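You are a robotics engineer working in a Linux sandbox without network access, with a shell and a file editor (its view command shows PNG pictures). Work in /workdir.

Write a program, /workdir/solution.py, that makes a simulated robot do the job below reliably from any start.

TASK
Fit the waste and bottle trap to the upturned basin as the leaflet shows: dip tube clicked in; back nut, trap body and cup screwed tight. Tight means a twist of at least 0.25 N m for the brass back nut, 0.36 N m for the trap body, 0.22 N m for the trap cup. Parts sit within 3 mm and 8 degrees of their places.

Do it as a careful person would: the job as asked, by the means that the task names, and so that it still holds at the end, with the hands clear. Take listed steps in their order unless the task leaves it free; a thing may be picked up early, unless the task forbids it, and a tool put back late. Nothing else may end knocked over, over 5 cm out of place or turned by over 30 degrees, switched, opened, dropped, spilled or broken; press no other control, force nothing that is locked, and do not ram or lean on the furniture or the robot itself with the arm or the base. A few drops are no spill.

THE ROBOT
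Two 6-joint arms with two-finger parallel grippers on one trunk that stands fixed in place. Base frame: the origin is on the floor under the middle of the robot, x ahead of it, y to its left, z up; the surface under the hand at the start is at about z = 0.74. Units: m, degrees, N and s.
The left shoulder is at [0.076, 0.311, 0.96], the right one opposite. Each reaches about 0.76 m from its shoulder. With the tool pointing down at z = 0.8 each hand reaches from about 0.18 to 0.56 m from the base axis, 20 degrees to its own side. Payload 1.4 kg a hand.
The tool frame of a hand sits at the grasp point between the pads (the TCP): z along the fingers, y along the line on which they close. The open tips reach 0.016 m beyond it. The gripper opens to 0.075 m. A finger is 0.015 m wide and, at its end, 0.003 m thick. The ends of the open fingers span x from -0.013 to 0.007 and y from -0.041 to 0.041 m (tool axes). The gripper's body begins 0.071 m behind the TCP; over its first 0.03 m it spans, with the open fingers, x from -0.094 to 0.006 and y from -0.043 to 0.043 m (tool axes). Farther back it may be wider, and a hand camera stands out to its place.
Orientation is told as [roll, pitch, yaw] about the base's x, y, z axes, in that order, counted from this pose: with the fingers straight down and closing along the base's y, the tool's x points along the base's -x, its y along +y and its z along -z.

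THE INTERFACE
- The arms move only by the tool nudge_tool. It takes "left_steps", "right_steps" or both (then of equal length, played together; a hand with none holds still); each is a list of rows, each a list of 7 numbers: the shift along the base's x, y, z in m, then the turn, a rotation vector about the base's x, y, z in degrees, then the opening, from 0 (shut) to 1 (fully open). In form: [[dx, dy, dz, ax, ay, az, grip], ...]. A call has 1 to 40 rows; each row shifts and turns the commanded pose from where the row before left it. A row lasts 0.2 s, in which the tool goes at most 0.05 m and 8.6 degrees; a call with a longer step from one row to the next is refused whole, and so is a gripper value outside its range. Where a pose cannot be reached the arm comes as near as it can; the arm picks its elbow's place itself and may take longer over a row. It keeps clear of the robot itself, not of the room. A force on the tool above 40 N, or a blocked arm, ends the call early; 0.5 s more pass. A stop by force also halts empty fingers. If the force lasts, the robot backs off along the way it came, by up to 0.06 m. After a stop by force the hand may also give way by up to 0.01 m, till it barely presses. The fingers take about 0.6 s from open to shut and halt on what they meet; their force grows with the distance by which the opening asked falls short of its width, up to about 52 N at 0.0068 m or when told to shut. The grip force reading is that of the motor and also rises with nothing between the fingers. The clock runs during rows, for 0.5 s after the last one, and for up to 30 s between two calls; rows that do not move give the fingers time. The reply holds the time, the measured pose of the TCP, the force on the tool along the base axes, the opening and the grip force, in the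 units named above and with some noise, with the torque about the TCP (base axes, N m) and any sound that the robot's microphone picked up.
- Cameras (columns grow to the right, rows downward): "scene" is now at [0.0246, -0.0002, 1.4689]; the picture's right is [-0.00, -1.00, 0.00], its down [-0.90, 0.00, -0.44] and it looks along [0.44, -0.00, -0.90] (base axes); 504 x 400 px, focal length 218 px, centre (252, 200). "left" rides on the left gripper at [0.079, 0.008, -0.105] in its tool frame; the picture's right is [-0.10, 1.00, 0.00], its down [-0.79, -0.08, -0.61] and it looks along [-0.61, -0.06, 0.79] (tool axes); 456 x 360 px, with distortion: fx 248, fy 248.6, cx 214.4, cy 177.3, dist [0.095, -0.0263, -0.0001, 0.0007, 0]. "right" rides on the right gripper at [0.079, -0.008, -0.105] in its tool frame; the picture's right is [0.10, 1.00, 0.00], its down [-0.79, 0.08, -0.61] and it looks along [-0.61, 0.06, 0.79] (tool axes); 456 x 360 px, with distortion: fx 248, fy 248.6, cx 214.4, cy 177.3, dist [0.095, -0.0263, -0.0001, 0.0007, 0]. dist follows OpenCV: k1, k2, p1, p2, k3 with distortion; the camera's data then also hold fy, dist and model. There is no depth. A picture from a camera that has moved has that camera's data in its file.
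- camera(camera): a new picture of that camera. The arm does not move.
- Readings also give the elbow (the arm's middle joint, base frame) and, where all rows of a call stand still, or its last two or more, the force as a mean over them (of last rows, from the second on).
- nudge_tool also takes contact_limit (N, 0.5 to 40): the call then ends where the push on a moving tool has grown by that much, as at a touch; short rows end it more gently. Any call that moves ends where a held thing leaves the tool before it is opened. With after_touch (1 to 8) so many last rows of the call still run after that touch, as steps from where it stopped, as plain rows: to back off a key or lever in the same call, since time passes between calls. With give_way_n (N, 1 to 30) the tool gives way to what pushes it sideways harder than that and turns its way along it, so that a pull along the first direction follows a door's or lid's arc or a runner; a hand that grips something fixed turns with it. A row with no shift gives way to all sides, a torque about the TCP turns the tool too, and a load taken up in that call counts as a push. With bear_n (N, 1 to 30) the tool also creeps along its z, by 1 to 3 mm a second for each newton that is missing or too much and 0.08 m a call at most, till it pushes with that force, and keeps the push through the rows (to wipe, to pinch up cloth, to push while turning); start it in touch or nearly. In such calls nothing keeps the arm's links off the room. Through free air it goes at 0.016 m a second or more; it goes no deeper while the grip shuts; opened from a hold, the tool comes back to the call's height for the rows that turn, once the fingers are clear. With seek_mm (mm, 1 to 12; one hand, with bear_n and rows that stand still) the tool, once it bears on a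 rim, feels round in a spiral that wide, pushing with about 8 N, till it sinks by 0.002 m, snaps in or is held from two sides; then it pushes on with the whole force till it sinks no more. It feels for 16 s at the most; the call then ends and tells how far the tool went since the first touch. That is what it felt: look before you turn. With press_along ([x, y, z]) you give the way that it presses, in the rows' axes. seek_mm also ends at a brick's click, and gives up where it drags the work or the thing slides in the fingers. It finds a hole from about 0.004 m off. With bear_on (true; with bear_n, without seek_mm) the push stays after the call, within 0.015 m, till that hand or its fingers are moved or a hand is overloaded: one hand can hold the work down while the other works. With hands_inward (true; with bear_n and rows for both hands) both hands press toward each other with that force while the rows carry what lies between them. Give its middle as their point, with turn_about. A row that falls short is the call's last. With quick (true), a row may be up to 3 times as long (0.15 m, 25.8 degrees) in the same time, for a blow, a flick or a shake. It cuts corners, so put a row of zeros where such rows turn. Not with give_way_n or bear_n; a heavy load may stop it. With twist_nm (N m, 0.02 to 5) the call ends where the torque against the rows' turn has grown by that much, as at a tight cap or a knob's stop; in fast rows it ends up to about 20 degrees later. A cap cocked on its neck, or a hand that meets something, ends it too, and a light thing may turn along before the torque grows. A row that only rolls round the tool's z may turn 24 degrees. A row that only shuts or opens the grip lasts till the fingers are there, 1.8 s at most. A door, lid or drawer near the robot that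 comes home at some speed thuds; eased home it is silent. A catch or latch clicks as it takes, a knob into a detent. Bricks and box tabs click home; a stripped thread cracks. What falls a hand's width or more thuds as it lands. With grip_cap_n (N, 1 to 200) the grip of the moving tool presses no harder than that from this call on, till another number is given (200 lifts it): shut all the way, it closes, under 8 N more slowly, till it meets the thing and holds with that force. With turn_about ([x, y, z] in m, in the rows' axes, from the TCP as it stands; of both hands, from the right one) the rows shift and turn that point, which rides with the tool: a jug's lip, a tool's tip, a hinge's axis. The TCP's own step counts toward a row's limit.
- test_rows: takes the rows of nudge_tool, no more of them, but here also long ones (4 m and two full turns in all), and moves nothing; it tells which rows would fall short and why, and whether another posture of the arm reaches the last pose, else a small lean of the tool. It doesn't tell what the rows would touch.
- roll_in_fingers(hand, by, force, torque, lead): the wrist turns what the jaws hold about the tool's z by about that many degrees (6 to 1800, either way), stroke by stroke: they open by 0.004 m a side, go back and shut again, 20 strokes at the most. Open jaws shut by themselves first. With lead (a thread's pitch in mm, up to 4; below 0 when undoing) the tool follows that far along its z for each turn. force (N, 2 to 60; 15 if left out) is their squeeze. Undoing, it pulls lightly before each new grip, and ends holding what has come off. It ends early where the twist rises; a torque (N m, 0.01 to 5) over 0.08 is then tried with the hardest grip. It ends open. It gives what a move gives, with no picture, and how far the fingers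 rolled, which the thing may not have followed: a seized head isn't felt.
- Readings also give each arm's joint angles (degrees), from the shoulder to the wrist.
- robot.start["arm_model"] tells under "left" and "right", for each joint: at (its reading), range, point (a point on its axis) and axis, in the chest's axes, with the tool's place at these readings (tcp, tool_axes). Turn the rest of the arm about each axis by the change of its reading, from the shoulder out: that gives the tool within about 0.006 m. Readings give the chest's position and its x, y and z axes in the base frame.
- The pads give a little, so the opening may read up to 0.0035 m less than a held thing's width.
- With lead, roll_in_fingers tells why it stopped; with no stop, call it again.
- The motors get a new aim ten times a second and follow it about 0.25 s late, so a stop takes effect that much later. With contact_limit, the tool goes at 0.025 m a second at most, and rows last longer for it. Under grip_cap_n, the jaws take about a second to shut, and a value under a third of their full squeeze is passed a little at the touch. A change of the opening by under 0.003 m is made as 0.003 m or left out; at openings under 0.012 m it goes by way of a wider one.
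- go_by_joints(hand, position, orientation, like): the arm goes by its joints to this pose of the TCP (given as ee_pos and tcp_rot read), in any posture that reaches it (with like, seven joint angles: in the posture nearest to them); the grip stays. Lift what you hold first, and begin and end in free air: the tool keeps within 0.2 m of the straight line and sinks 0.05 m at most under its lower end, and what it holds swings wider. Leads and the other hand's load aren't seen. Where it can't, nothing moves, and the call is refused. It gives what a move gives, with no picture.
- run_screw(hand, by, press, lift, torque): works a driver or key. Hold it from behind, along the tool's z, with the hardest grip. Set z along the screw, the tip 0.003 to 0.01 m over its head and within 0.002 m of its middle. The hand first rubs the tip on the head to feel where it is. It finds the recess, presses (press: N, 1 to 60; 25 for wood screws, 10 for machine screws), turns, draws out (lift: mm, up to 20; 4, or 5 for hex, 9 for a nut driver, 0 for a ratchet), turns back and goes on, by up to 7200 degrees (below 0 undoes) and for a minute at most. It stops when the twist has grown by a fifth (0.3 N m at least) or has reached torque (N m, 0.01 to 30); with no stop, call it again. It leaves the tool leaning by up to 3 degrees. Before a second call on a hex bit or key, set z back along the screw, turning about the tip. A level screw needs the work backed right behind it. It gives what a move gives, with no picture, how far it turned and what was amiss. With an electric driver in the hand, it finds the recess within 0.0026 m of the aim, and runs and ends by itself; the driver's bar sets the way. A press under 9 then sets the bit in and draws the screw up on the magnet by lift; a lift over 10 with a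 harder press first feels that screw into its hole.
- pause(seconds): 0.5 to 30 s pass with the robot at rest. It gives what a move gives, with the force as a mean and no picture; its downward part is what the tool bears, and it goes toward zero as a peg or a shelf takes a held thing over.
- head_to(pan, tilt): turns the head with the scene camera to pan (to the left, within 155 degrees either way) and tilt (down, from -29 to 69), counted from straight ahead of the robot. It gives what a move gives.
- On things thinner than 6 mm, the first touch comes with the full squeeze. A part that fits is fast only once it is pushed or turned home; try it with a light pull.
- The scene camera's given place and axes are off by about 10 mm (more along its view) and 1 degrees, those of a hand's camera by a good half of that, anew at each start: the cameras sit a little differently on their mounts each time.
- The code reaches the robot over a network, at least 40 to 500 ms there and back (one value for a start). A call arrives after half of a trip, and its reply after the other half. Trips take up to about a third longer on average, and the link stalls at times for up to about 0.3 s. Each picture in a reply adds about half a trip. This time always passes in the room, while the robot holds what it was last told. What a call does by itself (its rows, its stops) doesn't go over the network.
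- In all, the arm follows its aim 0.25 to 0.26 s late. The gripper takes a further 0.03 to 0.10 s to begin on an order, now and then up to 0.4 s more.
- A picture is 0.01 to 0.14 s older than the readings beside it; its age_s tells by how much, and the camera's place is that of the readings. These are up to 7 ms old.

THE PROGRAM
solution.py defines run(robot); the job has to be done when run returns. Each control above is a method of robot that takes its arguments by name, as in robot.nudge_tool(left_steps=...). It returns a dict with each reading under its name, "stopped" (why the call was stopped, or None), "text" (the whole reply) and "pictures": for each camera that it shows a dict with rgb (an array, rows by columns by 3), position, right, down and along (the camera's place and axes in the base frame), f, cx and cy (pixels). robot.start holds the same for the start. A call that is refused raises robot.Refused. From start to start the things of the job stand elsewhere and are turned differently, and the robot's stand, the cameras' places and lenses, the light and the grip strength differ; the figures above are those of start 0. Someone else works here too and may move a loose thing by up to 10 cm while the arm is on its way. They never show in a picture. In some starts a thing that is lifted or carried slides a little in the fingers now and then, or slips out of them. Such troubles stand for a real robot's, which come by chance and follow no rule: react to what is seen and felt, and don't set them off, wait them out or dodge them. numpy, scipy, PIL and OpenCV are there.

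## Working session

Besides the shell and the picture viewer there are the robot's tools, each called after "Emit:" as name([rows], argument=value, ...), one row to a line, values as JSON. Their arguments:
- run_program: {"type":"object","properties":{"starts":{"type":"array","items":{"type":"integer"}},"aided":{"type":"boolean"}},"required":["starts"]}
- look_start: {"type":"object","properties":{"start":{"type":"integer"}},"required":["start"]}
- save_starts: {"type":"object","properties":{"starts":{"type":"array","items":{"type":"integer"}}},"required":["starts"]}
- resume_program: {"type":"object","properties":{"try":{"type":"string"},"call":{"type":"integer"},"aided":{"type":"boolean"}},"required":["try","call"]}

Start 0 reads:
t: 0.0
left_ee_pos: [0.2594, 0.4675, 0.9794]
left_tcp_rot: [-0.1, 0.3, 0.7]
left_contact_force: [0.7, 0.4, -0.3]
left_wrist_torque: [0.0, -0.02, 0.01]
left_grip_width: 0.075
left_grip_force: 0.2
left_joint angles: [-34.6, 5.4, 0.0, 99.1, 75.9, 90.1, -33.8]
left_elbow: [0.097, 0.325, 1.223]
right_ee_pos: [0.2966, -0.1487, 1.0212]
right_tcp_rot: [0.7, 0.3, 0.9]
right_contact_force: [-0.9, -0.4, 0.3]
right_wrist_torque: [0.0, 0.04, 0.0]
right_grip_width: 0.075
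right_grip_force: 0.1
right_joint angles: [28.1, 11.0, 0.0, 83.1, 85.8, 89.2, 27.1]
right_elbow: [0.1219, -0.2671, 1.2192]
chest position: [-0.0001, 0.0001, 0.9599]
chest axes: [[1.0, -0.0002, 0.0], [0.0002, 1.0, 0.0], [0.0, 0.0, 1.0]]
head pan, tilt: [-0.2, 63.6]
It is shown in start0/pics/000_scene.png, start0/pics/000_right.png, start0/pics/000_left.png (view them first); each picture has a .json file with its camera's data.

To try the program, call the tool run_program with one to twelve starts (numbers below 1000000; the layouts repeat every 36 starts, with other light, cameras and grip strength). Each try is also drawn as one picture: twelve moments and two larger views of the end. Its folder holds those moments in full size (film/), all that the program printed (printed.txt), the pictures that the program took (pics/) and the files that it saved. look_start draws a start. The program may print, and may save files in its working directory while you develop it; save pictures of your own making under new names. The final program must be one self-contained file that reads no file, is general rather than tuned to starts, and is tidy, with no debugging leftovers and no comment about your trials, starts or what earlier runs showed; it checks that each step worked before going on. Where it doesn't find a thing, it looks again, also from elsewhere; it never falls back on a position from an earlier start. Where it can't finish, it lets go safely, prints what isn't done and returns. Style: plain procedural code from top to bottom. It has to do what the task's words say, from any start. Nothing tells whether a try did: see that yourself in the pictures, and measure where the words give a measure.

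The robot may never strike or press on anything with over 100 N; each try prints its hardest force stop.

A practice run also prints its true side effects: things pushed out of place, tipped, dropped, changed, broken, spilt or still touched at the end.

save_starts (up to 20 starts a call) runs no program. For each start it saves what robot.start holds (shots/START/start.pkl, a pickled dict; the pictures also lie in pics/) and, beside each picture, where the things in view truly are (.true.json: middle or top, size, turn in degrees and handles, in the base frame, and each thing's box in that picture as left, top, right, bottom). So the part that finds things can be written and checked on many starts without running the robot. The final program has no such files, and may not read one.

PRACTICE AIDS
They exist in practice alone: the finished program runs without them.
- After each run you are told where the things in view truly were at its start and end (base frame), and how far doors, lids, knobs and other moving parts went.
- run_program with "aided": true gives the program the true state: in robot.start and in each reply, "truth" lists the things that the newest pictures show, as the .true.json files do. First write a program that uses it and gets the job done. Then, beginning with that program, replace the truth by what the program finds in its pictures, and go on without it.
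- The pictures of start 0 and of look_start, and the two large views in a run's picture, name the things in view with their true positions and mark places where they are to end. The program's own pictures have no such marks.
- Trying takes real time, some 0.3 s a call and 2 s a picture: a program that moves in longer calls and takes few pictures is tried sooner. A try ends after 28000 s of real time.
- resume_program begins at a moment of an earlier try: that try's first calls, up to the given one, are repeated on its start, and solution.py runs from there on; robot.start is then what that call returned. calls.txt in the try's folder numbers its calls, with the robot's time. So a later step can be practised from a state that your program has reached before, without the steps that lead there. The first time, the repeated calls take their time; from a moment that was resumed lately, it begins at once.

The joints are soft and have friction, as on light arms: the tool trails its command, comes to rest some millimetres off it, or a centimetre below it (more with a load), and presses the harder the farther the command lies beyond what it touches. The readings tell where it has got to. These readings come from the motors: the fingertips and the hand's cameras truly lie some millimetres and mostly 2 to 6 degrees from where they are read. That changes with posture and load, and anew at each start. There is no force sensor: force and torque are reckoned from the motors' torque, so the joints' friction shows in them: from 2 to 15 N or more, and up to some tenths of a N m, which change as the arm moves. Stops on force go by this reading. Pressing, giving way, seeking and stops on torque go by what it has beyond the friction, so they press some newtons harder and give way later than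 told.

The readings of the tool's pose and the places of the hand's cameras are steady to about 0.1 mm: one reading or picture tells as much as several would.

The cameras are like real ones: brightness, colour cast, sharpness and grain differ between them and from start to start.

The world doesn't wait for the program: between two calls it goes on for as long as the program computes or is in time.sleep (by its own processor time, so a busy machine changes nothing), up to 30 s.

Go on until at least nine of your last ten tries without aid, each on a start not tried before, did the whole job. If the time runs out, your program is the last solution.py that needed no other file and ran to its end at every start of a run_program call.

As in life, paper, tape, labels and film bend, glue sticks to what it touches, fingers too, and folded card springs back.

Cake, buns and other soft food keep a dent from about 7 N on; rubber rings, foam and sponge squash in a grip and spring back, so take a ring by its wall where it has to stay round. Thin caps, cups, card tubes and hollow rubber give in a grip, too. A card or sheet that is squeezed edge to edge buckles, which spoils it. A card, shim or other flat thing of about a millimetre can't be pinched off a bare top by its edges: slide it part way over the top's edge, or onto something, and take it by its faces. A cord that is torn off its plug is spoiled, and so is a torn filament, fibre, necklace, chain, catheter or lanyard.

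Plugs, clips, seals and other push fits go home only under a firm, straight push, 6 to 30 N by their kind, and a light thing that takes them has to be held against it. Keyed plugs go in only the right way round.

```bash
cd /workdir; ls -laR . | head -50; cat start0/pics/*.json; nproc; free -g
```

```text
.:
total 16
drwxr-xr-x  4 agent agent 4096 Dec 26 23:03 .
drwxr-xr-x 22 root  root  4096 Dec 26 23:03 ..
drwxr-xr-x  2 agent agent 4096 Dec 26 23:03 pics
drwxr-xr-x  3 agent agent 4096 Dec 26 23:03 start0

./pics:
total 8
drwxr-xr-x 2 agent agent 4096 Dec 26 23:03 .
drwxr-xr-x 4 agent agent 4096 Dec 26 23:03 ..

./start0:
total 12
drwxr-xr-x 3 agent agent 4096 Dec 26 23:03 .
drwxr-xr-x 4 agent agent 4096 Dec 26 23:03 ..
drwxr-xr-x 2 agent agent 4096 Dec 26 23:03 pics

./start0/pics:
total 820
drwxr-xr-x 2 agent agent   4096 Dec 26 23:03 .
drwxr-xr-x 3 agent agent   4096 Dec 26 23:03 ..
-rw-r--r-- 1 agent agent    278 Jan  1  1970 000_left.json
-rw-r--r-- 1 agent agent 258107 Jan  1  1970 000_left.png
-rw-r--r-- 1 agent agent    277 Jan  1  1970 000_right.json
-rw-r--r-- 1 agent agent 262881 Jan  1  1970 000_right.png
-rw-r--r-- 1 agent agent    196 Jan  1  1970 000_scene.json
-rw-r--r-- 1 agent agent 286752 Jan  1  1970 000_scene.png
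{"position": [0.1818, 0.4748, 1.0854], "right": [0.0849, 0.9964, -0.0028], "down": [0.7915, -0.0658, 0.6076], "along": [0.6052, -0.0538, -0.7942], "f": 248.0, "cx": 214.4, "cy": 177.3, "fy": 248.6, "dist": [0.095, -0.0263, -0.0001, 0.0007, 0], "model": "radial", "age_s": 0.023}{"position": [0.2171, -0.1588, 1.1257], "right": [-0.1134, 0.9935, 0.0127], "down": [0.7887, 0.0822, 0.6092], "along": [0.6042, 0.0792, -0.7928], "f": 248.0, "cx": 214.4, "cy": 177.3, "fy": 248.6, "dist": [0.095, -0.0263, -0.0001, 0.0007, 0], "model": "radial", "age_s": 0.023}{"position": [0.0246, -0.0002, 1.4689], "right": [-0.003, -1.0, 0.0], "down": [-0.8957, 0.0027, -0.4447], "along": [0.4447, -0.0013, -0.8957], "f": 218.1, "cx": 252.0, "cy": 200.0, "age_s": 0.031}2
               total        used        free      shared  buff/cache   available
Mem:               3           0           3           0           0           3
Swap:              0           0           0
```

View /workdir/start0/pics/000_scene.png

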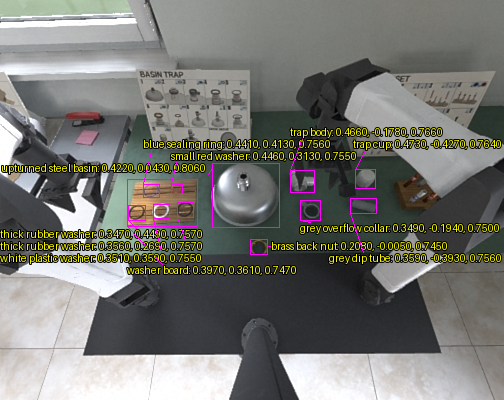

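View /workdir/start0/pics/000_right.png

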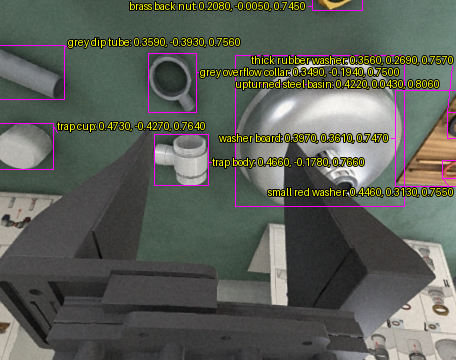

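View /workdir/start0/pics/000_left.png

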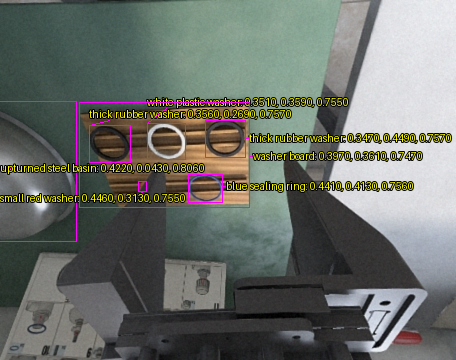

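Emit:
save_starts(starts=[0,1,2,3,4,5,6,7,8,9,10,11,12,13,14,15,16,17,18,19])

```text
shots/0: start.pkl, pics/000_scene.true.json, pics/000_right.true.json, pics/000_left.true.json
shots/1: start.pkl, pics/000_scene.true.json, pics/000_right.true.json, pics/000_left.true.json
shots/2: start.pkl, pics/000_scene.true.json, pics/000_right.true.json, pics/000_left.true.json
shots/3: start.pkl, pics/000_scene.true.json, pics/000_right.true.json, pics/000_left.true.json
shots/4: start.pkl, pics/000_scene.true.json, pics/000_right.true.json, pics/000_left.true.json
shots/5: start.pkl, pics/000_scene.true.json, pics/000_right.true.json, pics/000_left.true.json
shots/6: start.pkl, pics/000_scene.true.json, pics/000_right.true.json, pics/000_left.true.json
shots/7: start.pkl, pics/000_scene.true.json, pics/000_right.true.json, pics/000_left.true.json
shots/8: start.pkl, pics/000_scene.true.json, pics/000_right.true.json, pics/000_left.true.json
shots/9: start.pkl, pics/000_scene.true.json, pics/000_right.true.json, pics/000_left.true.json
shots/10: start.pkl, pics/000_scene.true.json, pics/000_right.true.json, pics/000_left.true.json
shots/11: start.pkl, pics/000_scene.true.json, pics/000_right.true.json, pics/000_left.true.json
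shots/12: start.pkl, pics/000_scene.true.json, pics/000_right.true.json, pics/000_left.true.json
shots/13: start.pkl, pics/000_scene.true.json, pics/000_right.true.json, pics/000_left.true.json
shots/14: start.pkl, pics/000_scene.true.json, pics/000_right.true.json, pics/000_left.true.json
shots/15: start.pkl, pics/000_scene.true.json, pics/000_right.true.json, pics/000_left.true.json
shots/16: start.pkl, pics/000_scene.true.json, pics/000_right.true.json, pics/000_left.true.json
shots/17: start.pkl, pics/000_scene.true.json, pics/000_right.true.json, pics/000_left.true.json
shots/18: start.pkl, pics/000_scene.true.json, pics/000_right.true.json, pics/000_left.true.json
shots/19: start.pkl, pics/000_scene.true.json, pics/000_right.true.json, pics/000_left.true.json
```

Emit:
look_start(start=1)

```text
t: 0.0
left_ee_pos: [0.2615, 0.4647, 0.9798]
left_tcp_rot: [0.2, 0.8, 0.9]
left_contact_force: [0.4, 0.1, -0.1]
left_wrist_torque: [0.05, -0.02, -0.03]
left_grip_width: 0.075
left_grip_force: 0.1
left_joint angles: [-33.6, 5.7, 0.0, 98.8, 76.1, 90.6, -32.7]
left_elbow: [0.0989, 0.3251, 1.2231]
right_ee_pos: [0.2627, -0.4598, 1.0041]
right_tcp_rot: [-0.3, 0.4, -0.6]
right_contact_force: [-0.5, -0.5, 0.3]
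right_wrist_torque: [-0.01, -0.01, 0.01]
right_grip_width: 0.075
right_grip_force: 0.1
right_joint angles: [-32.7, 5.2, 0.0, 93.7, 81.3, 90.5, -32.1]
right_elbow: [0.097, -0.3242, 1.223]
chest position: [0.0, -0.0, 0.96]
chest axes: [[1.0, -0.0002, 0.0], [0.0002, 1.0, 0.0], [0.0, 0.0, 1.0]]
head pan, tilt: [-3.2, 55.6]
pictures: runs/002_start1/pics/000_scene.png, runs/002_start1/pics/000_right.png, runs/002_start1/pics/000_left.png
```

```bash
cd /workdir; ls -R shots/0 runs; cat shots/0/pics/000_scene.true.json; python3 -c "
import pickle
d=pickle.load(open('shots/0/start.pkl','rb'))
for k,v in d.items():
    if k=='pictures':
        for kk,vv in v.items(): print(kk,{a:(b.shape if hasattr(b,'shape') and b.ndim>1 else b) for a,b in vv.items()})
    else: print(k,repr(v))
"; python3 -c "import cv2,scipy,numpy,sys;print(cv2.__version__,scipy.__version__,numpy.__version__,sys.version)"; pip list 2>/dev/null
```

```text
runs:
002_start1

runs/002_start1:
pics

runs/002_start1/pics:
000_left.json
000_left.png
000_right.json
000_right.png
000_scene.json
000_scene.png

shots/0:
pics
start.pkl

shots/0/pics:
000_left.json
000_left.png
000_left.true.json
000_right.json
000_right.png
000_right.true.json
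000_scene.json
000_scene.png
000_scene.true.json
{"time_s": 0.0, "things": [{"name": "upturned steel basin", "centre": [0.422, 0.043, 0.806], "size": [0.264, 0.264, 0.132], "yaw": -89.0, "tilt": 0, "foot_top_z": [0.74, 0.872], "box": [212, 163, 279, 227]}, {"name": "thick rubber washer", "centre": [0.347, 0.449, 0.757], "size": [0.059, 0.059, 0.006], "yaw": -87.0, "tilt": 0, "foot_top_z": [0.754, 0.76], "box": [128, 205, 145, 220]}, {"name": "grey overflow collar", "centre": [0.349, -0.194, 0.75], "size": [0.081, 0.058, 0.02], "yaw": 37.0, "tilt": 0, "foot_top_z": [0.74, 0.76], "box": [300, 200, 320, 220]}, {"name": "thick rubber washer", "centre": [0.356, 0.269, 0.757], "size": [0.059, 0.059, 0.006], "yaw": -87.0, "tilt": 0, "foot_top_z": [0.754, 0.76], "box": [177, 202, 193, 217]}, {"name": "white plastic washer", "centre": [0.351, 0.359, 0.755], "size": [0.059, 0.059, 0.003], "yaw": -87.0, "tilt": 0, "foot_top_z": [0.754, 0.757], "box": [153, 204, 169, 218]}, {"name": "small red washer", "centre": [0.446, 0.313, 0.755], "size": [0.04, 0.04, 0.003], "yaw": -87.0, "tilt": 0, "foot_top_z": [0.754, 0.757], "box": [171, 184, 182, 193]}, {"name": "blue sealing ring", "centre": [0.441, 0.413, 0.756], "size": [0.06, 0.06, 0.004], "yaw": -87.0, "tilt": 0, "foot_top_z": [0.754, 0.758], "box": [143, 184, 159, 197]}, {"name": "brass back nut", "centre": [0.208, -0.005, 0.745], "size": [0.059, 0.061, 0.011], "yaw": -32.0, "tilt": 0, "foot_top_z": [0.74, 0.751], "box": [250, 239, 267, 254]}, {"name": "trap body", "centre": [0.466, -0.178, 0.766], "size": [0.088, 0.059, 0.071], "yaw": -84.0, "tilt": 89, "foot_top_z": [0.727, 0.805], "box": [290, 170, 314, 192]}, {"name": "grey dip tube", "centre": [0.359, -0.393, 0.756], "size": [0.032, 0.032, 0.08], "yaw": -20.0, "tilt": 90, "foot_top_z":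 [0.74, 0.772], "box": [350, 198, 376, 213]}, {"name": "trap cup", "centre": [0.473, -0.427, 0.764], "size": [0.06, 0.06, 0.048], "yaw": -47.0, "tilt": 0, "foot_top_z": [0.74, 0.788], "box": [355, 169, 375, 188]}, {"name": "washer board", "centre": [0.397, 0.361, 0.747], "size": [0.25, 0.184, 0.014], "yaw": -87.0, "tilt": 0, "foot_top_z": [0.74, 0.754], "box": [127, 179, 197, 226]}]}stopped None
text 't: 0.0\nleft_ee_pos: [0.2594, 0.4675, 0.9794]\nleft_tcp_rot: [-0.1, 0.3, 0.7]\nleft_contact_force: [0.7, 0.4, -0.3]\nleft_wrist_torque: [0.0, -0.02, 0.01]\nleft_grip_width: 0.075\nleft_grip_force: 0.2\nleft_joint angles: [-34.6, 5.4, 0.0, 99.1, 75.9, 90.1, -33.8]\nleft_elbow: [0.097, 0.325, 1.223]\nright_ee_pos: [0.2966, -0.1487, 1.0212]\nright_tcp_rot: [0.7, 0.3, 0.9]\nright_contact_force: [-0.9, -0.4, 0.3]\nright_wrist_torque: [0.0, 0.04, 0.0]\nright_grip_width: 0.075\nright_grip_force: 0.1\nright_joint angles: [28.1, 11.0, 0.0, 83.1, 85.8, 89.2, 27.1]\nright_elbow: [0.1219, -0.2671, 1.2192]\nchest position: [-0.0001, 0.0001, 0.9599]\nchest axes: [[1.0, -0.0002, 0.0], [0.0002, 1.0, 0.0], [0.0, 0.0, 1.0]]\nhead pan, tilt: [-0.2, 63.6]'
t 0.0
left_ee_pos [0.2594, 0.4675, 0.9794]
left_tcp_rot [-0.1, 0.3, 0.7]
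left_contact_force [0.7, 0.4, -0.3]
left_wrist_torque [0.0, -0.02, 0.01]
left_grip_width 0.075
left_grip_force 0.2
left_joint angles [-34.6, 5.4, 0.0, 99.1, 75.9, 90.1, -33.8]
left_elbow [0.097, 0.325, 1.223]
right_ee_pos [0.2966, -0.1487, 1.0212]
right_tcp_rot [0.7, 0.3, 0.9]
right_contact_force [-0.9, -0.4, 0.3]
right_wrist_torque [0.0, 0.04, 0.0]
right_grip_width 0.075
right_grip_force 0.1
right_joint angles [28.1, 11.0, 0.0, 83.1, 85.8, 89.2, 27.1]
right_elbow [0.1219, -0.2671, 1.2192]
chest position [-0.0001, 0.0001, 0.9599]
chest axes [[1.0, -0.0002, 0.0], [0.0002, 1.0, 0.0], [0.0, 0.0, 1.0]]
head pan, tilt [-0.2, 63.6]
scene {'position': array([ 2.4600e-02, -2.0000e-04,  1.4689e+00]), 'right': array([-0.003, -1.   ,  0.   ]), 'down': array([-0.8957,  0.0027, -0.4447]), 'along': array([ 0.4447, -0.0013, -0.8957]), 'f': 218.1, 'cx': 252.0, 'cy': 200.0, 'age_s': 0.031, 'rgb': (400, 504, 3)}
right {'position': array([ 0.2171, -0.1588,  1.1257]), 'right': array([-0.1134,  0.9935,  0.0127]), 'down': array([0.7887, 0.0822, 0.6092]), 'along': array([ 0.6042,  0.0792, -0.7928]), 'f': 248.0, 'cx': 214.4, 'cy': 177.3, 'fy': 248.6, 'dist': array([ 0.095 , -0.0263, -0.0001,  0.0007,  0.    ]), 'model': 'radial', 'age_s': 0.023, 'rgb': (360, 456, 3)}
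left {'position': array([0.1818, 0.4748, 1.0854]), 'right': array([ 0.0849,  0.9964, -0.0028]), 'down': array([ 0.7915, -0.0658,  0.6076]), 'along': array([ 0.6052, -0.0538, -0.7942]), 'f': 248.0, 'cx': 214.4, 'cy': 177.3, 'fy': 248.6, 'dist': array([ 0.095 , -0.0263, -0.0001,  0.0007,  0.    ]), 'model': 'radial', 'age_s': 0.023, 'rgb': (360, 456, 3)}
arm_model {'left': {'at': [-34.57, 5.42, 0.0, 99.05, 75.89, 90.07, -33.83], 'range': [[-148.0, 173.0], [-88.0, 118.0], [0.0, 0.0], [2.0, 175.0], [-88.0, 88.0], [2.0, 178.0], [-118.0, 118.0]], 'point': [[0.06, 0.3, -0.0409], [0.0765, 0.3113, 0.0], [0.0765, 0.3113, 0.0], [0.097, 0.3255, 0.2628], [0.3047, 0.4686, 0.2597], [0.3369, 0.4907, 0.1854], [0.3041, 0.4682, 0.1504]], 'axis': [[0.0, 0.0, -1.0], [-0.5674, 0.8235, 0.0], [0.0, 0.0, 0.0], [-0.5674, 0.8235, 0.0], [-0.5674, 0.8235, 0.0], [0.8235, 0.5673, -0.0063], [0.0059, 0.0026, 1.0]], 'slides': [False, False, False, False, False, False, False], 'tcp': [0.2594, 0.4673, 0.0196], 'tool_axes': [[-0.9999, -0.0128, 0.0059], [-0.0128, 0.9999, -0.0026], [-0.0059, -0.0026, -1.0]]}, 'right': {'at': [28.07, 10.99, 0.0, 83.1, 85.84, 89.25, 27.14], 'range': [[-148.0, 173.0], [-88.0, 118.0], [0.0, 0.0], [2.0, 175.0], [-88.0, 88.0], [2.0, 178.0], [-118.0, 118.0]], 'point': [[0.06, -0.3, -0.0409], [0.0776, -0.2906, 0.0], [0.0776, -0.2906, 0.0], [0.1221, -0.2669, 0.2592], [0.3415, -0.1499, 0.3015], [0.3764, -0.1313, 0.2276], [0.3414, -0.1494, 0.1922]], 'axis': [[0.0, 0.0, 1.0], [-0.4705, 0.8824, 0.0], [0.0, 0.0, 0.0], [-0.4705, 0.8824, 0.0], [-0.4705, 0.8824, 0.0], [-0.8824, -0.4705, -0.0011], [-0.0052, 0.0121, -0.9999]], 'slides': [False, False, False, False, False, False, False], 'tcp': [0.2967, -0.1486, 0.0614], 'tool_axes': [[-0.9999, -0.0162, 0.005], [-0.0161, 0.9998, 0.0122], [-0.0052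, 0.0121, -0.9999]]}}
4.12.0 1.16.1 2.3.5 3.13.15 (main, Aug  5 2026, 12:25:43) [GCC 15.3.0]
```

View /workdir/runs/002_start1/pics/000_scene.png

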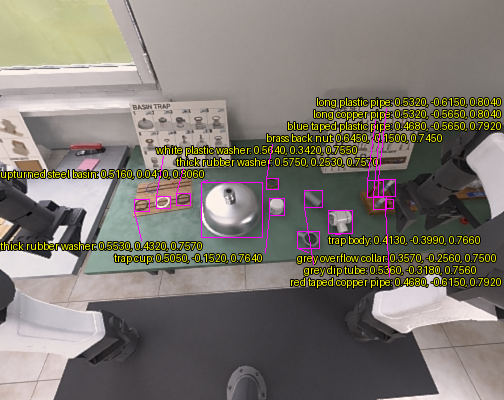

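Emit:
save_starts(starts=[20,21,22,23,24,25,26,27,28,29,30,31,32,33,34,35])

```text
shots/20: start.pkl, pics/000_scene.true.json, pics/000_right.true.json, pics/000_left.true.json
shots/21: start.pkl, pics/000_scene.true.json, pics/000_right.true.json, pics/000_left.true.json
shots/22: start.pkl, pics/000_scene.true.json, pics/000_right.true.json, pics/000_left.true.json
shots/23: start.pkl, pics/000_scene.true.json, pics/000_right.true.json, pics/000_left.true.json
shots/24: start.pkl, pics/000_scene.true.json, pics/000_right.true.json, pics/000_left.true.json
shots/25: start.pkl, pics/000_scene.true.json, pics/000_right.true.json, pics/000_left.true.json
shots/26: start.pkl, pics/000_scene.true.json, pics/000_right.true.json, pics/000_left.true.json
shots/27: start.pkl, pics/000_scene.true.json, pics/000_right.true.json, pics/000_left.true.json
shots/28: start.pkl, pics/000_scene.true.json, pics/000_right.true.json, pics/000_left.true.json
shots/29: start.pkl, pics/000_scene.true.json, pics/000_right.true.json, pics/000_left.true.json
shots/30: start.pkl, pics/000_scene.true.json, pics/000_right.true.json, pics/000_left.true.json
shots/31: start.pkl, pics/000_scene.true.json, pics/000_right.true.json, pics/000_left.true.json
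shots/32: start.pkl, pics/000_scene.true.json, pics/000_right.true.json, pics/000_left.true.json
shots/33: start.pkl, pics/000_scene.true.json, pics/000_right.true.json, pics/000_left.true.json
shots/34: start.pkl, pics/000_scene.true.json, pics/000_right.true.json, pics/000_left.true.json
shots/35: start.pkl, pics/000_scene.true.json, pics/000_right.true.json, pics/000_left.true.json
```

```bash
cd /workdir; mkdir -p dev; cat > dev/list.py <<'E'
import json,pickle,sys
for s in range(36):
    d=pickle.load(open(f'shots/{s}/start.pkl','rb'))
    T={}
    for c in ('scene','left','right'):
        for t in json.load(open(f'shots/{s}/pics/000_{c}.true.json'))['things']:
            T[(t['name'],tuple(t['centre']))]=t
    print('==',s,d['left_ee_pos'],d['right_ee_pos'],d['head pan, tilt'],d['chest position'])
    print('   '+'; '.join(f"{k[0].replace('thick rubber washer','RUB').replace('upturned steel ','').replace('grey ','').replace('white plastic washer','WHITE')} {k[1][0]:.2f},{k[1][1]:.2f},{k[1][2]:.3f} y{t['yaw']:.0f} t{t['tilt']}" for k,t in sorted(T.items()) if 'pipe' not in k[0]))
E
python3 dev/list.py
```

```text
== 0 [0.2594, 0.4675, 0.9794] [0.2966, -0.1487, 1.0212] [-0.2, 63.6] [-0.0001, 0.0001, 0.9599]
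   blue sealing ring 0.44,0.41,0.756 y-87 t0; brass back nut 0.21,-0.01,0.745 y-32 t0; dip tube 0.36,-0.39,0.756 y-20 t90; overflow collar 0.35,-0.19,0.750 y37 t0; small red washer 0.45,0.31,0.755 y-87 t0; RUB 0.35,0.45,0.757 y-87 t0; RUB 0.36,0.27,0.757 y-87 t0; trap body 0.47,-0.18,0.766 y-84 t89; trap cup 0.47,-0.43,0.764 y-47 t0; basin 0.42,0.04,0.806 y-89 t0; washer board 0.40,0.36,0.747 y-87 t0; WHITE 0.35,0.36,0.755 y-87 t0
== 1 [0.2615, 0.4647, 0.9798] [0.2627, -0.4598, 1.0041] [-3.2, 55.6] [0.0, -0.0, 0.96]
   blue sealing ring 0.65,0.40,0.756 y-83 t0; brass back nut 0.65,-0.15,0.745 y26 t0; blanking plug 0.47,-0.67,0.769 y-90 t0; dip tube 0.54,-0.32,0.756 y127 t90; overflow collar 0.36,-0.26,0.750 y54 t0; small red washer 0.66,0.30,0.755 y-83 t0; RUB 0.55,0.43,0.757 y-83 t0; RUB 0.57,0.25,0.757 y-83 t0; trap body 0.41,-0.40,0.766 y-173 t89; trap cup 0.51,-0.15,0.764 y-9 t0; basin 0.52,0.04,0.806 y-91 t0; WHITE 0.56,0.34,0.755 y-83 t0
== 2 [0.3065, 0.1279, 0.9836] [0.2518, -0.4757, 0.9796] [-3.9, 53.6] [-0.0001, -0.0001, 0.96]
   blue sealing ring 0.56,0.40,0.756 y-65 t0; brass back nut 0.44,-0.45,0.745 y179 t0; dip tube 0.70,-0.08,0.756 y-94 t90; overflow collar 0.76,-0.21,0.750 y129 t0; RUB 0.47,0.40,0.757 y-65 t0; RUB 0.54,0.23,0.757 y-65 t0; trap body 0.54,-0.24,0.766 y36 t89; trap cup 0.55,-0.47,0.764 y-141 t0; basin 0.48,-0.01,0.806 y-5 t0; washer board 0.54,0.33,0.747 y-65 t0; WHITE 0.50,0.31,0.755 y-65 t0
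== 3 [0.2766, 0.4377, 0.9788] [0.3305, -0.2155, 0.9819] [-7.1, 60.2] [-0.0001, -0.0, 0.9601]
   blue sealing ring 0.49,0.36,0.756 y-64 t0; brass back nut 0.52,-0.50,0.745 y-131 t0; dip tube 0.42,-0.50,0.756 y-102 t90; overflow collar 0.51,-0.37,0.750 y-42 t0; small red washer 0.53,0.27,0.755 y-64 t0; RUB 0.39,0.36,0.757 y-64 t0; RUB 0.47,0.20,0.757 y-64 t0; thread tape spool 0.40,0.77,0.748 y-90 t0; trap body 0.33,-0.25,0.766 y-166 t89; trap cup 0.73,-0.35,0.764 y-81 t0; basin 0.44,-0.03,0.806 y-102 t0; washer board 0.47,0.30,0.747 y-64 t0; WHITE 0.43,0.28,0.755 y-64 t0
== 4 [0.3187, 0.1074, 0.9828] [0.3128, -0.2398, 1.0207] [-2.3, 60.9] [-0.0001, 0.0001, 0.9599]
   blue sealing ring 0.42,0.39,0.756 y-115 t0; brass back nut 0.26,-0.33,0.745 y80 t0; dip tube 0.37,-0.11,0.756 y60 t90; overflow collar 0.35,-0.44,0.750 y47 t0; small red washer 0.37,0.29,0.755 y-115 t0; RUB 0.27,0.30,0.757 y-115 t0; RUB 0.35,0.46,0.757 y-115 t0; trap body 0.51,-0.40,0.766 y105 t89; trap cup 0.23,-0.11,0.764 y76 t0; trap leaflet 0.65,0.32,0.873 y-89 t0; basin 0.62,-0.15,0.806 y-14 t0; washer board 0.35,0.36,0.747 y-115 t0; WHITE 0.31,0.38,0.755 y-115 t0
== 5 [0.2388, 0.4957, 0.9788] [0.267, -0.0809, 1.0302] [5.6, 52.3] [-0.0, 0.0001, 0.96]
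   blue sealing ring 0.53,0.44,0.756 y-82 t0; brass back nut 0.58,-0.37,0.745 y90 t0; dip tube 0.37,-0.43,0.756 y-100 t90; overflow collar 0.34,0.06,0.750 y-117 t0; small red washer 0.55,0.34,0.755 y-82 t0; RUB 0.44,0.47,0.757 y-82 t0; RUB 0.46,0.29,0.757 y-82 t0; trap body 0.46,-0.20,0.766 y-91 t89; trap cup 0.47,-0.29,0.764 y129 t0; basin 0.53,0.04,0.806 y-90 t0; washer board 0.49,0.38,0.747 y-82 t0; WHITE 0.45,0.38,0.755 y-82 t0
== 6 [0.2822, 0.2776, 0.9793] [0.2989, -0.4029, 0.9782] [13.2, 64.0] [-0.0001, 0.0002, 0.9601]
   blue sealing ring 0.47,0.51,0.756 y-95 t0; brass back nut 0.28,-0.26,0.745 y-91 t0; blanking plug 0.42,-0.56,0.769 y-90 t0; dip tube 0.42,-0.05,0.756 y-7 t90; overflow collar 0.35,-0.11,0.750 y96 t0; RUB 0.36,0.38,0.757 y-95 t0; RUB 0.38,0.56,0.757 y-95 t0; trap body 0.61,-0.09,0.766 y-144 t89; trap cup 0.46,-0.16,0.764 y136 t0; basin 0.48,0.14,0.806 y-90 t0; WHITE 0.37,0.47,0.755 y-95 t0
== 7 [0.3023, 0.3893, 0.9811] [0.2926, -0.2698, 1.0187] [-12.6, 52.7] [0.0001, 0.0002, 0.96]
   blue sealing ring 0.44,0.27,0.756 y-97 t0; brass back nut 0.59,-0.27,0.745 y-30 t0; dip tube 0.45,-0.28,0.756 y-55 t90; overflow collar 0.40,-0.55,0.750 y-115 t0; small red washer 0.42,0.17,0.755 y-97 t0; RUB 0.33,0.14,0.757 y-97 t0; RUB 0.35,0.32,0.757 y-97 t0; thread tape spool 0.40,0.72,0.748 y-90 t0; trap body 0.53,-0.48,0.766 y70 t89; trap cup 0.51,-0.38,0.764 y-61 t0; basin 0.44,-0.06,0.806 y1 t0; washer board 0.38,0.23,0.747 y-97 t0; WHITE 0.34,0.23,0.755 y-97 t0
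== 8 [0.2655, 0.0658, 0.984] [0.299, -0.1437, 0.9827] [-5.4, 62.7] [-0.0001, -0.0, 0.96]
   blue sealing ring 0.42,0.32,0.756 y-122 t0; brass back nut 0.22,-0.20,0.745 y19 t0; dip tube 0.31,-0.51,0.756 y141 t90; overflow collar 0.61,-0.18,0.750 y-84 t0; small red washer 0.37,0.23,0.755 y-122 t0; RUB 0.27,0.25,0.757 y-122 t0; RUB 0.36,0.40,0.757 y-122 t0; trap body 0.25,-0.35,0.766 y-142 t89; trap cup 0.50,-0.40,0.764 y37 t0; basin 0.42,-0.03,0.806 y93 t0; washer board 0.35,0.30,0.747 y-122 t0; WHITE 0.31,0.33,0.755 y-122 t0
== 9 [0.3077, 0.2514, 0.9814] [0.2679, -0.0321, 0.9826] [15.4, 62.8] [-0.0001, 0.0, 0.9599]
   blue sealing ring 0.43,0.44,0.756 y-112 t0; brass back nut 0.30,-0.26,0.745 y-67 t0; dip tube 0.58,-0.24,0.756 y93 t90; overflow collar 0.23,-0.06,0.750 y-73 t0; small red washer 0.39,0.35,0.755 y-112 t0; RUB 0.29,0.34,0.757 y-112 t0; RUB 0.36,0.51,0.757 y-112 t0; trap body 0.44,-0.17,0.766 y-44 t89; trap cup 0.64,-0.03,0.764 y130 t0; basin 0.43,0.09,0.806 y-90 t0; washer board 0.37,0.41,0.747 y-112 t0; WHITE 0.33,0.43,0.755 y-112 t0
== 10 [0.2653, 0.0715, 0.9822] [0.2892, -0.1651, 0.982] [-8.7, 63.7] [-0.0001, -0.0, 0.9601]
   blue sealing ring 0.39,0.31,0.756 y-89 t0; brass back nut 0.23,-0.38,0.745 y89 t0; dip tube 0.40,-0.47,0.756 y-137 t90; overflow collar 0.20,-0.23,0.750 y131 t0; small red washer 0.39,0.21,0.755 y-89 t0; RUB 0.30,0.34,0.757 y-89 t0; RUB 0.30,0.17,0.757 y-89 t0; trap body 0.36,-0.30,0.766 y-65 t89; trap cup 0.47,-0.23,0.764 y-160 t0; basin 0.37,-0.02,0.806 y-90 t0; washer board 0.35,0.26,0.747 y-89 t0; WHITE 0.30,0.26,0.755 y-89 t0
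== 11 [0.2531, 0.0954, 1.0081] [0.3036, -0.1503, 1.0162] [1.4, 63.8] [0.0001, -0.0001, 0.96]
   blue sealing ring 0.35,0.43,0.756 y-86 t0; brass back nut 0.23,-0.21,0.745 y179 t0; dip tube 0.50,-0.19,0.756 y93 t90; overflow collar 0.35,-0.19,0.750 y79 t0; small red washer 0.35,0.33,0.755 y-86 t0; RUB 0.25,0.47,0.757 y-86 t0; RUB 0.27,0.29,0.757 y-86 t0; trap body 0.35,-0.43,0.766 y173 t89; trap cup 0.55,-0.31,0.764 y81 t0; basin 0.37,0.03,0.806 y-88 t0; washer board 0.30,0.38,0.747 y-86 t0; WHITE 0.26,0.38,0.755 y-86 t0
== 12 [0.3373, 0.2052, 0.982] [0.2882, -0.4255, 0.9788] [6.6, 60.1] [0.0, 0.0001, 0.9601]
   blue sealing ring 0.54,0.39,0.756 y-125 t0; brass back nut 0.55,-0.23,0.745 y-140 t0; blanking plug 0.42,-0.67,0.769 y-90 t0; dip tube 0.69,-0.30,0.756 y-11 t90; overflow collar 0.36,-0.31,0.750 y-155 t0; small red washer 0.48,0.31,0.755 y-125 t0; RUB 0.38,0.33,0.757 y-125 t0; RUB 0.48,0.48,0.757 y-125 t0; trap body 0.27,0.10,0.766 y-99 t89; trap cup 0.44,-0.17,0.764 y101 t0; basin 0.47,0.05,0.806 y-91 t0; washer board 0.47,0.38,0.747 y-125 t0; WHITE 0.43,0.41,0.755 y-125 t0
== 13 [0.2776, 0.1856, 1.0127] [0.2783, -0.4402, 0.9777] [4.5, 56.4] [0.0001, 0.0003, 0.9601]
   blue sealing ring 0.48,0.47,0.756 y-97 t0; brass back nut 0.51,-0.29,0.745 y165 t0; blanking plug 0.42,-0.61,0.769 y-90 t0; dip tube 0.27,-0.19,0.756 y25 t90; overflow collar 0.76,-0.14,0.750 y5 t0; small red washer 0.47,0.38,0.755 y-97 t0; RUB 0.38,0.35,0.757 y-97 t0; RUB 0.40,0.53,0.757 y-97 t0; trap body 0.53,-0.17,0.766 y165 t89; trap cup 0.45,-0.38,0.764 y148 t0; basin 0.47,0.08,0.806 y-90 t0; WHITE 0.39,0.44,0.755 y-97 t0
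== 14 [0.2528, 0.0988, 1.0282] [0.2912, -0.1625, 1.0229] [-0.2, 58.9] [-0.0001, 0.0001, 0.96]
   blue sealing ring 0.48,0.37,0.756 y-98 t0; brass back nut 0.44,-0.37,0.745 y-108 t0; dip tube 0.63,-0.23,0.756 y52 t90; overflow collar 0.69,-0.34,0.750 y83 t0; small red washer 0.46,0.27,0.755 y-98 t0; RUB 0.37,0.24,0.757 y-98 t0; RUB 0.39,0.42,0.757 y-98 t0; trap body 0.39,-0.23,0.766 y8 t89; trap cup 0.30,-0.34,0.764 y174 t0; basin 0.43,-0.01,0.806 y104 t0; washer board 0.42,0.33,0.747 y-98 t0; WHITE 0.38,0.33,0.755 y-98 t0
== 15 [0.3191, 0.1027, 0.9825] [0.2941, -0.1544, 0.9819] [2.1, 61.3] [0.0001, -0.0002, 0.9601]
   blue sealing ring 0.40,0.44,0.756 y-77 t0; brass back nut 0.63,-0.28,0.745 y162 t0; dip tube 0.68,-0.13,0.756 y-119 t90; overflow collar 0.53,-0.38,0.750 y62 t0; small red washer 0.42,0.34,0.755 y-77 t0; RUB 0.30,0.46,0.757 y-77 t0; RUB 0.34,0.29,0.757 y-77 t0; trap body 0.31,-0.36,0.766 y-152 t89; trap cup 0.49,-0.24,0.764 y121 t0; trap leaflet 0.69,0.26,0.873 y-84 t0; basin 0.41,0.05,0.806 y-91 t0; washer board 0.36,0.38,0.747 y-77 t0; WHITE 0.32,0.37,0.755 y-77 t0
== 16 [0.2528, 0.4751, 0.9785] [0.3061, -0.133, 0.9821] [5.2, 61.5] [0.0, -0.0, 0.96]
   blue sealing ring 0.54,0.42,0.756 y-102 t0; brass back nut 0.29,-0.37,0.745 y-117 t0; dip tube 0.41,-0.34,0.756 y97 t90; overflow collar 0.53,-0.30,0.750 y2 t0; small red washer 0.52,0.32,0.755 y-102 t0; RUB 0.42,0.30,0.757 y-102 t0; RUB 0.46,0.48,0.757 y-102 t0; thread tape spool 0.40,0.82,0.748 y-90 t0; trap body 0.25,-0.14,0.766 y98 t89; trap cup 0.42,-0.20,0.764 y158 t0; basin 0.47,0.01,0.806 y-87 t0; washer board 0.48,0.38,0.747 y-102 t0; WHITE 0.44,0.39,0.755 y-102 t0
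== 17 [0.3431, 0.2482, 0.9817] [0.2931, -0.4097, 0.9778] [15.5, 63.2] [0.0002, -0.0, 0.9601]
   blue sealing ring 0.46,0.52,0.756 y-80 t0; brass back nut 0.46,-0.28,0.745 y154 t0; blanking plug 0.47,-0.56,0.769 y-90 t0; dip tube 0.34,-0.13,0.756 y-99 t90; overflow collar 0.50,-0.12,0.750 y131 t0; small red washer 0.48,0.42,0.755 y-80 t0; RUB 0.36,0.54,0.757 y-80 t0; RUB 0.39,0.37,0.757 y-80 t0; trap body 0.73,-0.04,0.766 y-4 t89; trap cup 0.68,-0.16,0.764 y128 t0; basin 0.51,0.14,0.806 y-87 t0; WHITE 0.38,0.46,0.755 y-80 t0
== 18 [0.3105, 0.1155, 0.9822] [0.2693, -0.4497, 1.0092] [3.8, 60.3] [-0.0, -0.0, 0.96]
   blue sealing ring 0.47,0.42,0.756 y-94 t0; brass back nut 0.41,-0.43,0.745 y-65 t0; blanking plug 0.42,-0.67,0.769 y-90 t0; dip tube 0.65,-0.19,0.756 y172 t90; overflow collar 0.38,-0.24,0.750 y-178 t0; small red washer 0.46,0.33,0.755 y-94 t0; RUB 0.37,0.29,0.757 y-94 t0; RUB 0.38,0.47,0.757 y-94 t0; trap body 0.52,-0.13,0.766 y85 t89; trap cup 0.57,-0.38,0.764 y-141 t0; basin 0.47,0.06,0.806 y-91 t0; WHITE 0.37,0.38,0.755 y-94 t0
== 19 [0.2989, 0.1438, 0.9822] [0.2738, -0.4441, 0.9794] [13.1, 50.8] [-0.0001, -0.0, 0.9601]
   blue sealing ring 0.45,0.42,0.756 y-90 t0; brass back nut 0.44,-0.34,0.745 y-141 t0; blanking plug 0.47,-0.61,0.769 y-90 t0; dip tube 0.48,-0.09,0.756 y-154 t90; overflow collar 0.45,-0.19,0.750 y-19 t0; small red washer 0.45,0.32,0.755 y-90 t0; RUB 0.36,0.28,0.757 y-90 t0; RUB 0.36,0.46,0.757 y-90 t0; trap body 0.58,-0.14,0.766 y-72 t89; trap cup 0.63,-0.34,0.764 y-16 t0; basin 0.53,0.09,0.806 y-90 t0; WHITE 0.36,0.37,0.755 y-90 t0
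== 20 [0.2917, 0.1647, 0.9813] [0.2688, -0.4504, 1.0184] [-4.4, 56.5] [0.0001, -0.0001, 0.96]
   blue sealing ring 0.46,0.40,0.756 y-87 t0; brass back nut 0.27,-0.44,0.745 y-177 t0; dip tube 0.56,-0.24,0.756 y-147 t90; overflow collar 0.30,-0.18,0.750 y2 t0; small red washer 0.46,0.30,0.755 y-87 t0; RUB 0.36,0.44,0.757 y-87 t0; RUB 0.37,0.26,0.757 y-87 t0; trap body 0.43,-0.19,0.766 y23 t89; trap cup 0.40,-0.32,0.764 y-91 t0; basin 0.42,0.05,0.806 y-91 t0; washer board 0.41,0.35,0.747 y-87 t0; WHITE 0.37,0.35,0.755 y-87 t0
== 21 [0.3315, 0.3002, 0.9836] [0.2987, -0.3986, 0.979] [5.2, 50.5] [-0.0001, 0.0001, 0.96]
   blue sealing ring 0.46,0.46,0.756 y-109 t0; brass back nut 0.32,-0.32,0.745 y-107 t0; blanking plug 0.42,-0.61,0.769 y-90 t0; dip tube 0.50,-0.37,0.756 y74 t90; overflow collar 0.29,0.20,0.750 y29 t0; small red washer 0.43,0.37,0.755 y-109 t0; RUB 0.33,0.36,0.757 y-109 t0; RUB 0.39,0.53,0.757 y-109 t0; trap body 0.74,-0.06,0.766 y67 t89; trap cup 0.64,-0.20,0.764 y163 t0; basin 0.48,0.09,0.806 y-90 t0; washer board 0.40,0.43,0.747 y-109 t0; WHITE 0.36,0.44,0.755 y-109 t0
== 22 [0.308, 0.2456, 1.009] [0.2977, -0.3958, 0.9811] [14.2, 61.2] [-0.0002, 0.0001, 0.96]
   blue sealing ring 0.39,0.51,0.756 y-85 t0; brass back nut 0.26,-0.30,0.745 y40 t0; blanking plug 0.37,-0.56,0.769 y-90 t0; dip tube 0.37,-0.30,0.756 y-44 t90; overflow collar 0.43,-0.11,0.750 y18 t0; small red washer 0.40,0.41,0.755 y-85 t0; RUB 0.29,0.54,0.757 y-85 t0; RUB 0.31,0.36,0.757 y-85 t0; trap body 0.58,-0.06,0.766 y0 t89; trap cup 0.69,-0.18,0.764 y-152 t0; basin 0.35,0.15,0.806 y-85 t0; WHITE 0.30,0.45,0.755 y-85 t0
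== 23 [0.2974, 0.1483, 0.9821] [0.2832, -0.4342, 1.0079] [-0.9, 57.5] [-0.0001, 0.0, 0.9599]
   blue sealing ring 0.54,0.43,0.756 y-85 t0; brass back nut 0.50,-0.43,0.745 y-41 t0; blanking plug 0.47,-0.67,0.769 y-90 t0; dip tube 0.41,-0.21,0.756 y-155 t90; overflow collar 0.72,-0.10,0.750 y-154 t0; small red washer 0.55,0.33,0.755 y-85 t0; RUB 0.45,0.46,0.757 y-85 t0; RUB 0.46,0.28,0.757 y-85 t0; trap body 0.32,0.09,0.766 y101 t89; trap cup 0.76,-0.28,0.764 y-58 t0; basin 0.52,0.02,0.806 y-91 t0; washer board 0.50,0.38,0.747 y-85 t0; WHITE 0.46,0.38,0.755 y-85 t0
== 24 [0.2877, 0.1679, 0.983] [0.2655, -0.4575, 0.9805] [-0.2, 59.8] [-0.0, -0.0, 0.96]
   blue sealing ring 0.51,0.39,0.756 y-120 t0; brass back nut 0.58,-0.35,0.745 y165 t0; blanking plug 0.42,-0.67,0.769 y-90 t0; dip tube 0.44,-0.33,0.756 y56 t90; overflow collar 0.52,-0.47,0.750 y-1 t0; RUB 0.36,0.31,0.757 y-120 t0; RUB 0.45,0.47,0.757 y-120 t0; trap body 0.68,-0.03,0.766 y101 t89; trap cup 0.63,-0.22,0.764 y-120 t0; basin 0.41,0.03,0.806 y12 t0; washer board 0.45,0.37,0.747 y-120 t0; WHITE 0.41,0.39,0.755 y-120 t0
== 25 [0.2887, 0.1693, 0.9812] [0.3146, -0.1092, 0.9819] [4.5, 61.8] [0.0001, -0.0, 0.9601]
   blue sealing ring 0.40,0.45,0.756 y-90 t0; brass back nut 0.44,-0.30,0.745 y-18 t0; dip tube 0.31,-0.15,0.756 y-63 t90; overflow collar 0.46,-0.14,0.750 y156 t0; small red washer 0.40,0.35,0.755 y-90 t0; RUB 0.31,0.31,0.757 y-90 t0; RUB 0.31,0.49,0.757 y-90 t0; trap body 0.27,-0.35,0.766 y164 t89; trap cup 0.66,-0.17,0.764 y170 t0; basin 0.42,0.09,0.806 y-94 t0; washer board 0.36,0.40,0.747 y-90 t0; WHITE 0.31,0.40,0.755 y-90 t0
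== 26 [0.2942, 0.1579, 0.9829] [0.2652, -0.4618, 0.9803] [3.6, 58.1] [0.0002, -0.0002, 0.9601]
   blue sealing ring 0.55,0.44,0.756 y-84 t0; brass back nut 0.38,-0.42,0.745 y-58 t0; blanking plug 0.47,-0.67,0.769 y-90 t0; dip tube 0.72,-0.23,0.756 y53 t90; overflow collar 0.38,-0.22,0.750 y101 t0; small red washer 0.56,0.34,0.755 y-84 t0; RUB 0.45,0.47,0.757 y-84 t0; RUB 0.47,0.29,0.757 y-84 t0; trap body 0.49,-0.27,0.766 y-118 t89; trap cup 0.60,-0.37,0.764 y-90 t0; basin 0.47,0.02,0.806 y105 t0; WHITE 0.46,0.38,0.755 y-84 t0
== 27 [0.306, 0.13, 1.0047] [0.2995, -0.1453, 0.9822] [-0.2, 56.2] [0.0, 0.0001, 0.9599]
   blue sealing ring 0.46,0.41,0.756 y-96 t0; brass back nut 0.35,-0.39,0.745 y-37 t0; dip tube 0.54,-0.18,0.756 y-113 t90; overflow collar 0.35,-0.21,0.750 y174 t0; small red washer 0.45,0.31,0.755 y-96 t0; RUB 0.35,0.28,0.757 y-96 t0; RUB 0.37,0.46,0.757 y-96 t0; trap body 0.49,-0.37,0.766 y37 t89; trap cup 0.71,-0.22,0.764 y-173 t0; basin 0.49,0.03,0.806 y-18 t0; washer board 0.41,0.37,0.747 y-96 t0; WHITE 0.36,0.37,0.755 y-96 t0
== 28 [0.2626, 0.0657, 0.9841] [0.2946, -0.1564, 1.0159] [-4.2, 60.7] [0.0, -0.0001, 0.9601]
   blue sealing ring 0.42,0.33,0.756 y-108 t0; brass back nut 0.27,-0.41,0.745 y150 t0; dip tube 0.49,-0.27,0.756 y79 t90; overflow collar 0.39,-0.40,0.750 y-89 t0; small red washer 0.39,0.23,0.755 y-108 t0; RUB 0.29,0.22,0.757 y-108 t0; RUB 0.35,0.39,0.757 y-108 t0; trap body 0.32,-0.27,0.766 y-102 t89; trap cup 0.54,-0.40,0.764 y-171 t0; basin 0.43,-0.01,0.806 y-90 t0; washer board 0.36,0.29,0.747 y-108 t0; WHITE 0.32,0.31,0.755 y-108 t0
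== 29 [0.298, 0.1465, 0.9821] [0.2563, -0.0907, 1.0269] [-1.6, 61.5] [-0.0001, 0.0, 0.9599]
   blue sealing ring 0.42,0.38,0.756 y-101 t0; brass back nut 0.38,-0.23,0.745 y127 t0; dip tube 0.48,-0.29,0.756 y-80 t90; overflow collar 0.26,-0.23,0.750 y-128 t0; small red washer 0.40,0.28,0.755 y-101 t0; RUB 0.30,0.26,0.757 y-101 t0; RUB 0.34,0.43,0.757 y-101 t0; trap body 0.53,-0.17,0.766 y-167 t89; trap cup 0.30,-0.43,0.764 y28 t0; trap leaflet 0.72,0.20,0.873 y-86 t0; basin 0.42,0.04,0.806 y-87 t0; washer board 0.37,0.34,0.747 y-101 t0; WHITE 0.32,0.35,0.755 y-101 t0
== 30 [0.2642, 0.0659, 0.9831] [0.2964, -0.15, 0.9815] [-9.9, 61.8] [0.0, -0.0002, 0.96]
   blue sealing ring 0.44,0.35,0.756 y-67 t0; brass back nut 0.65,-0.19,0.745 y-5 t0; dip tube 0.52,-0.37,0.756 y-103 t90; overflow collar 0.23,-0.10,0.750 y-180 t0; small red washer 0.48,0.26,0.755 y-67 t0; RUB 0.34,0.35,0.757 y-67 t0; RUB 0.41,0.18,0.757 y-67 t0; trap body 0.29,-0.44,0.766 y36 t89; trap cup 0.26,-0.30,0.764 y-110 t0; basin 0.43,-0.06,0.806 y-90 t0; washer board 0.41,0.28,0.747 y-67 t0; WHITE 0.37,0.27,0.755 y-67 t0
== 31 [0.2921, 0.1624, 1.0142] [0.3118, -0.1136, 0.9826] [7.9, 61.7] [-0.0002, 0.0001, 0.9601]
   blue sealing ring 0.46,0.50,0.756 y-68 t0; brass back nut 0.65,-0.05,0.745 y-68 t0; dip tube 0.27,-0.24,0.756 y-107 t90; overflow collar 0.28,-0.35,0.750 y-9 t0; small red washer 0.50,0.41,0.755 y-68 t0; RUB 0.36,0.50,0.757 y-68 t0; RUB 0.43,0.34,0.757 y-68 t0; trap body 0.38,-0.28,0.766 y81 t89; trap cup 0.57,-0.18,0.764 y-47 t0; basin 0.42,0.08,0.806 y-92 t0; washer board 0.44,0.43,0.747 y-68 t0; WHITE 0.40,0.42,0.755 y-68 t0
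== 32 [0.293, 0.1598, 0.9818] [0.3164, -0.1029, 0.9823] [8.4, 62.8] [-0.0001, 0.0, 0.96]
   blue sealing ring 0.44,0.47,0.756 y-100 t0; brass back nut 0.36,-0.14,0.745 y148 t0; dip tube 0.40,-0.25,0.756 y-62 t90; overflow collar 0.25,-0.22,0.750 y-108 t0; small red washer 0.42,0.38,0.755 y-100 t0; RUB 0.33,0.35,0.757 y-100 t0; RUB 0.36,0.53,0.757 y-100 t0; trap body 0.49,-0.36,0.766 y-15 t89; trap cup 0.58,-0.19,0.764 y72 t0; trap leaflet 0.68,0.34,0.873 y-96 t0; basin 0.38,0.09,0.806 y-79 t0; washer board 0.39,0.43,0.747 y-100 t0; WHITE 0.34,0.44,0.755 y-100 t0
== 33 [0.3095, 0.2476, 0.9815] [0.2651, -0.0501, 0.9828] [9.1, 62.9] [0.0001, -0.0, 0.9601]
   blue sealing ring 0.40,0.49,0.756 y-76 t0; brass back nut 0.26,-0.37,0.745 y65 t0; dip tube 0.55,-0.11,0.756 y-156 t90; overflow collar 0.28,-0.17,0.750 y-103 t0; small red washer 0.43,0.40,0.755 y-76 t0; RUB 0.30,0.51,0.757 y-76 t0; RUB 0.35,0.33,0.757 y-76 t0; trap body 0.22,0.02,0.766 y107 t89; trap cup 0.45,-0.23,0.764 y-16 t0; basin 0.43,0.09,0.806 y-90 t0; washer board 0.37,0.43,0.747 y-76 t0; WHITE 0.33,0.42,0.755 y-76 t0
== 34 [0.2821, 0.4298, 0.9804] [0.3365, -0.2106, 0.9817] [-4.5, 57.2] [0.0001, -0.0001, 0.9601]
   blue sealing ring 0.52,0.30,0.756 y-113 t0; brass back nut 0.24,-0.28,0.745 y-114 t0; dip tube 0.43,-0.28,0.756 y-149 t90; overflow collar 0.66,-0.20,0.750 y160 t0; small red washer 0.48,0.21,0.755 y-113 t0; RUB 0.38,0.21,0.757 y-113 t0; RUB 0.45,0.38,0.757 y-113 t0; thread tape spool 0.35,0.72,0.748 y-90 t0; trap body 0.54,-0.40,0.766 y-3 t89; trap cup 0.27,-0.38,0.764 y104 t0; basin 0.40,-0.06,0.806 y-99 t0; washer board 0.46,0.28,0.747 y-113 t0; WHITE 0.42,0.29,0.755 y-113 t0
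== 35 [0.2674, 0.0441, 0.9847] [0.3026, -0.2576, 0.9823] [-16.9, 63.1] [0.0001, -0.0, 0.96]
   blue sealing ring 0.42,0.27,0.756 y-86 t0; brass back nut 0.28,-0.50,0.745 y-49 t0; dip tube 0.43,-0.56,0.756 y-142 t90; overflow collar 0.26,-0.29,0.750 y87 t0; small red washer 0.43,0.17,0.755 y-86 t0; RUB 0.33,0.31,0.757 y-86 t0; RUB 0.34,0.13,0.757 y-86 t0; trap body 0.31,-0.39,0.766 y179 t89; trap cup 0.46,-0.35,0.764 y-154 t0; basin 0.36,-0.08,0.806 y-177 t0; washer board 0.38,0.22,0.747 y-86 t0; WHITE 0.34,0.22,0.755 y-86 t0
```

```bash
cd /workdir; cat > dev/mont.py <<'E'
import pickle,cv2,numpy as np
for g in range(3):
    ims=[]
    for s in range(g*12,g*12+12):
        d=pickle.load(open(f'shots/{s}/start.pkl','rb'))
        im=d['pictures']['scene']['rgb'][40:300,:, ::-1].copy()
        cv2.putText(im,str(s),(5,20),0,0.7,(0,0,255),2)
        ims.append(im)
    M=np.vstack([np.hstack(ims[i*3:i*3+3]) for i in range(4)])
    cv2.imwrite(f'dev/m{g}.png',M)
d=pickle.load(open(f'shots/0/start.pkl','rb'))
im=d['pictures']['scene']['rgb'][60:260,110:400, ::-1]
cv2.imwrite('dev/z.png',cv2.resize(im,None,fx=5,fy=5,interpolation=cv2.INTER_CUBIC))
E
python3 dev/mont.py
```

```text
(no output)
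```

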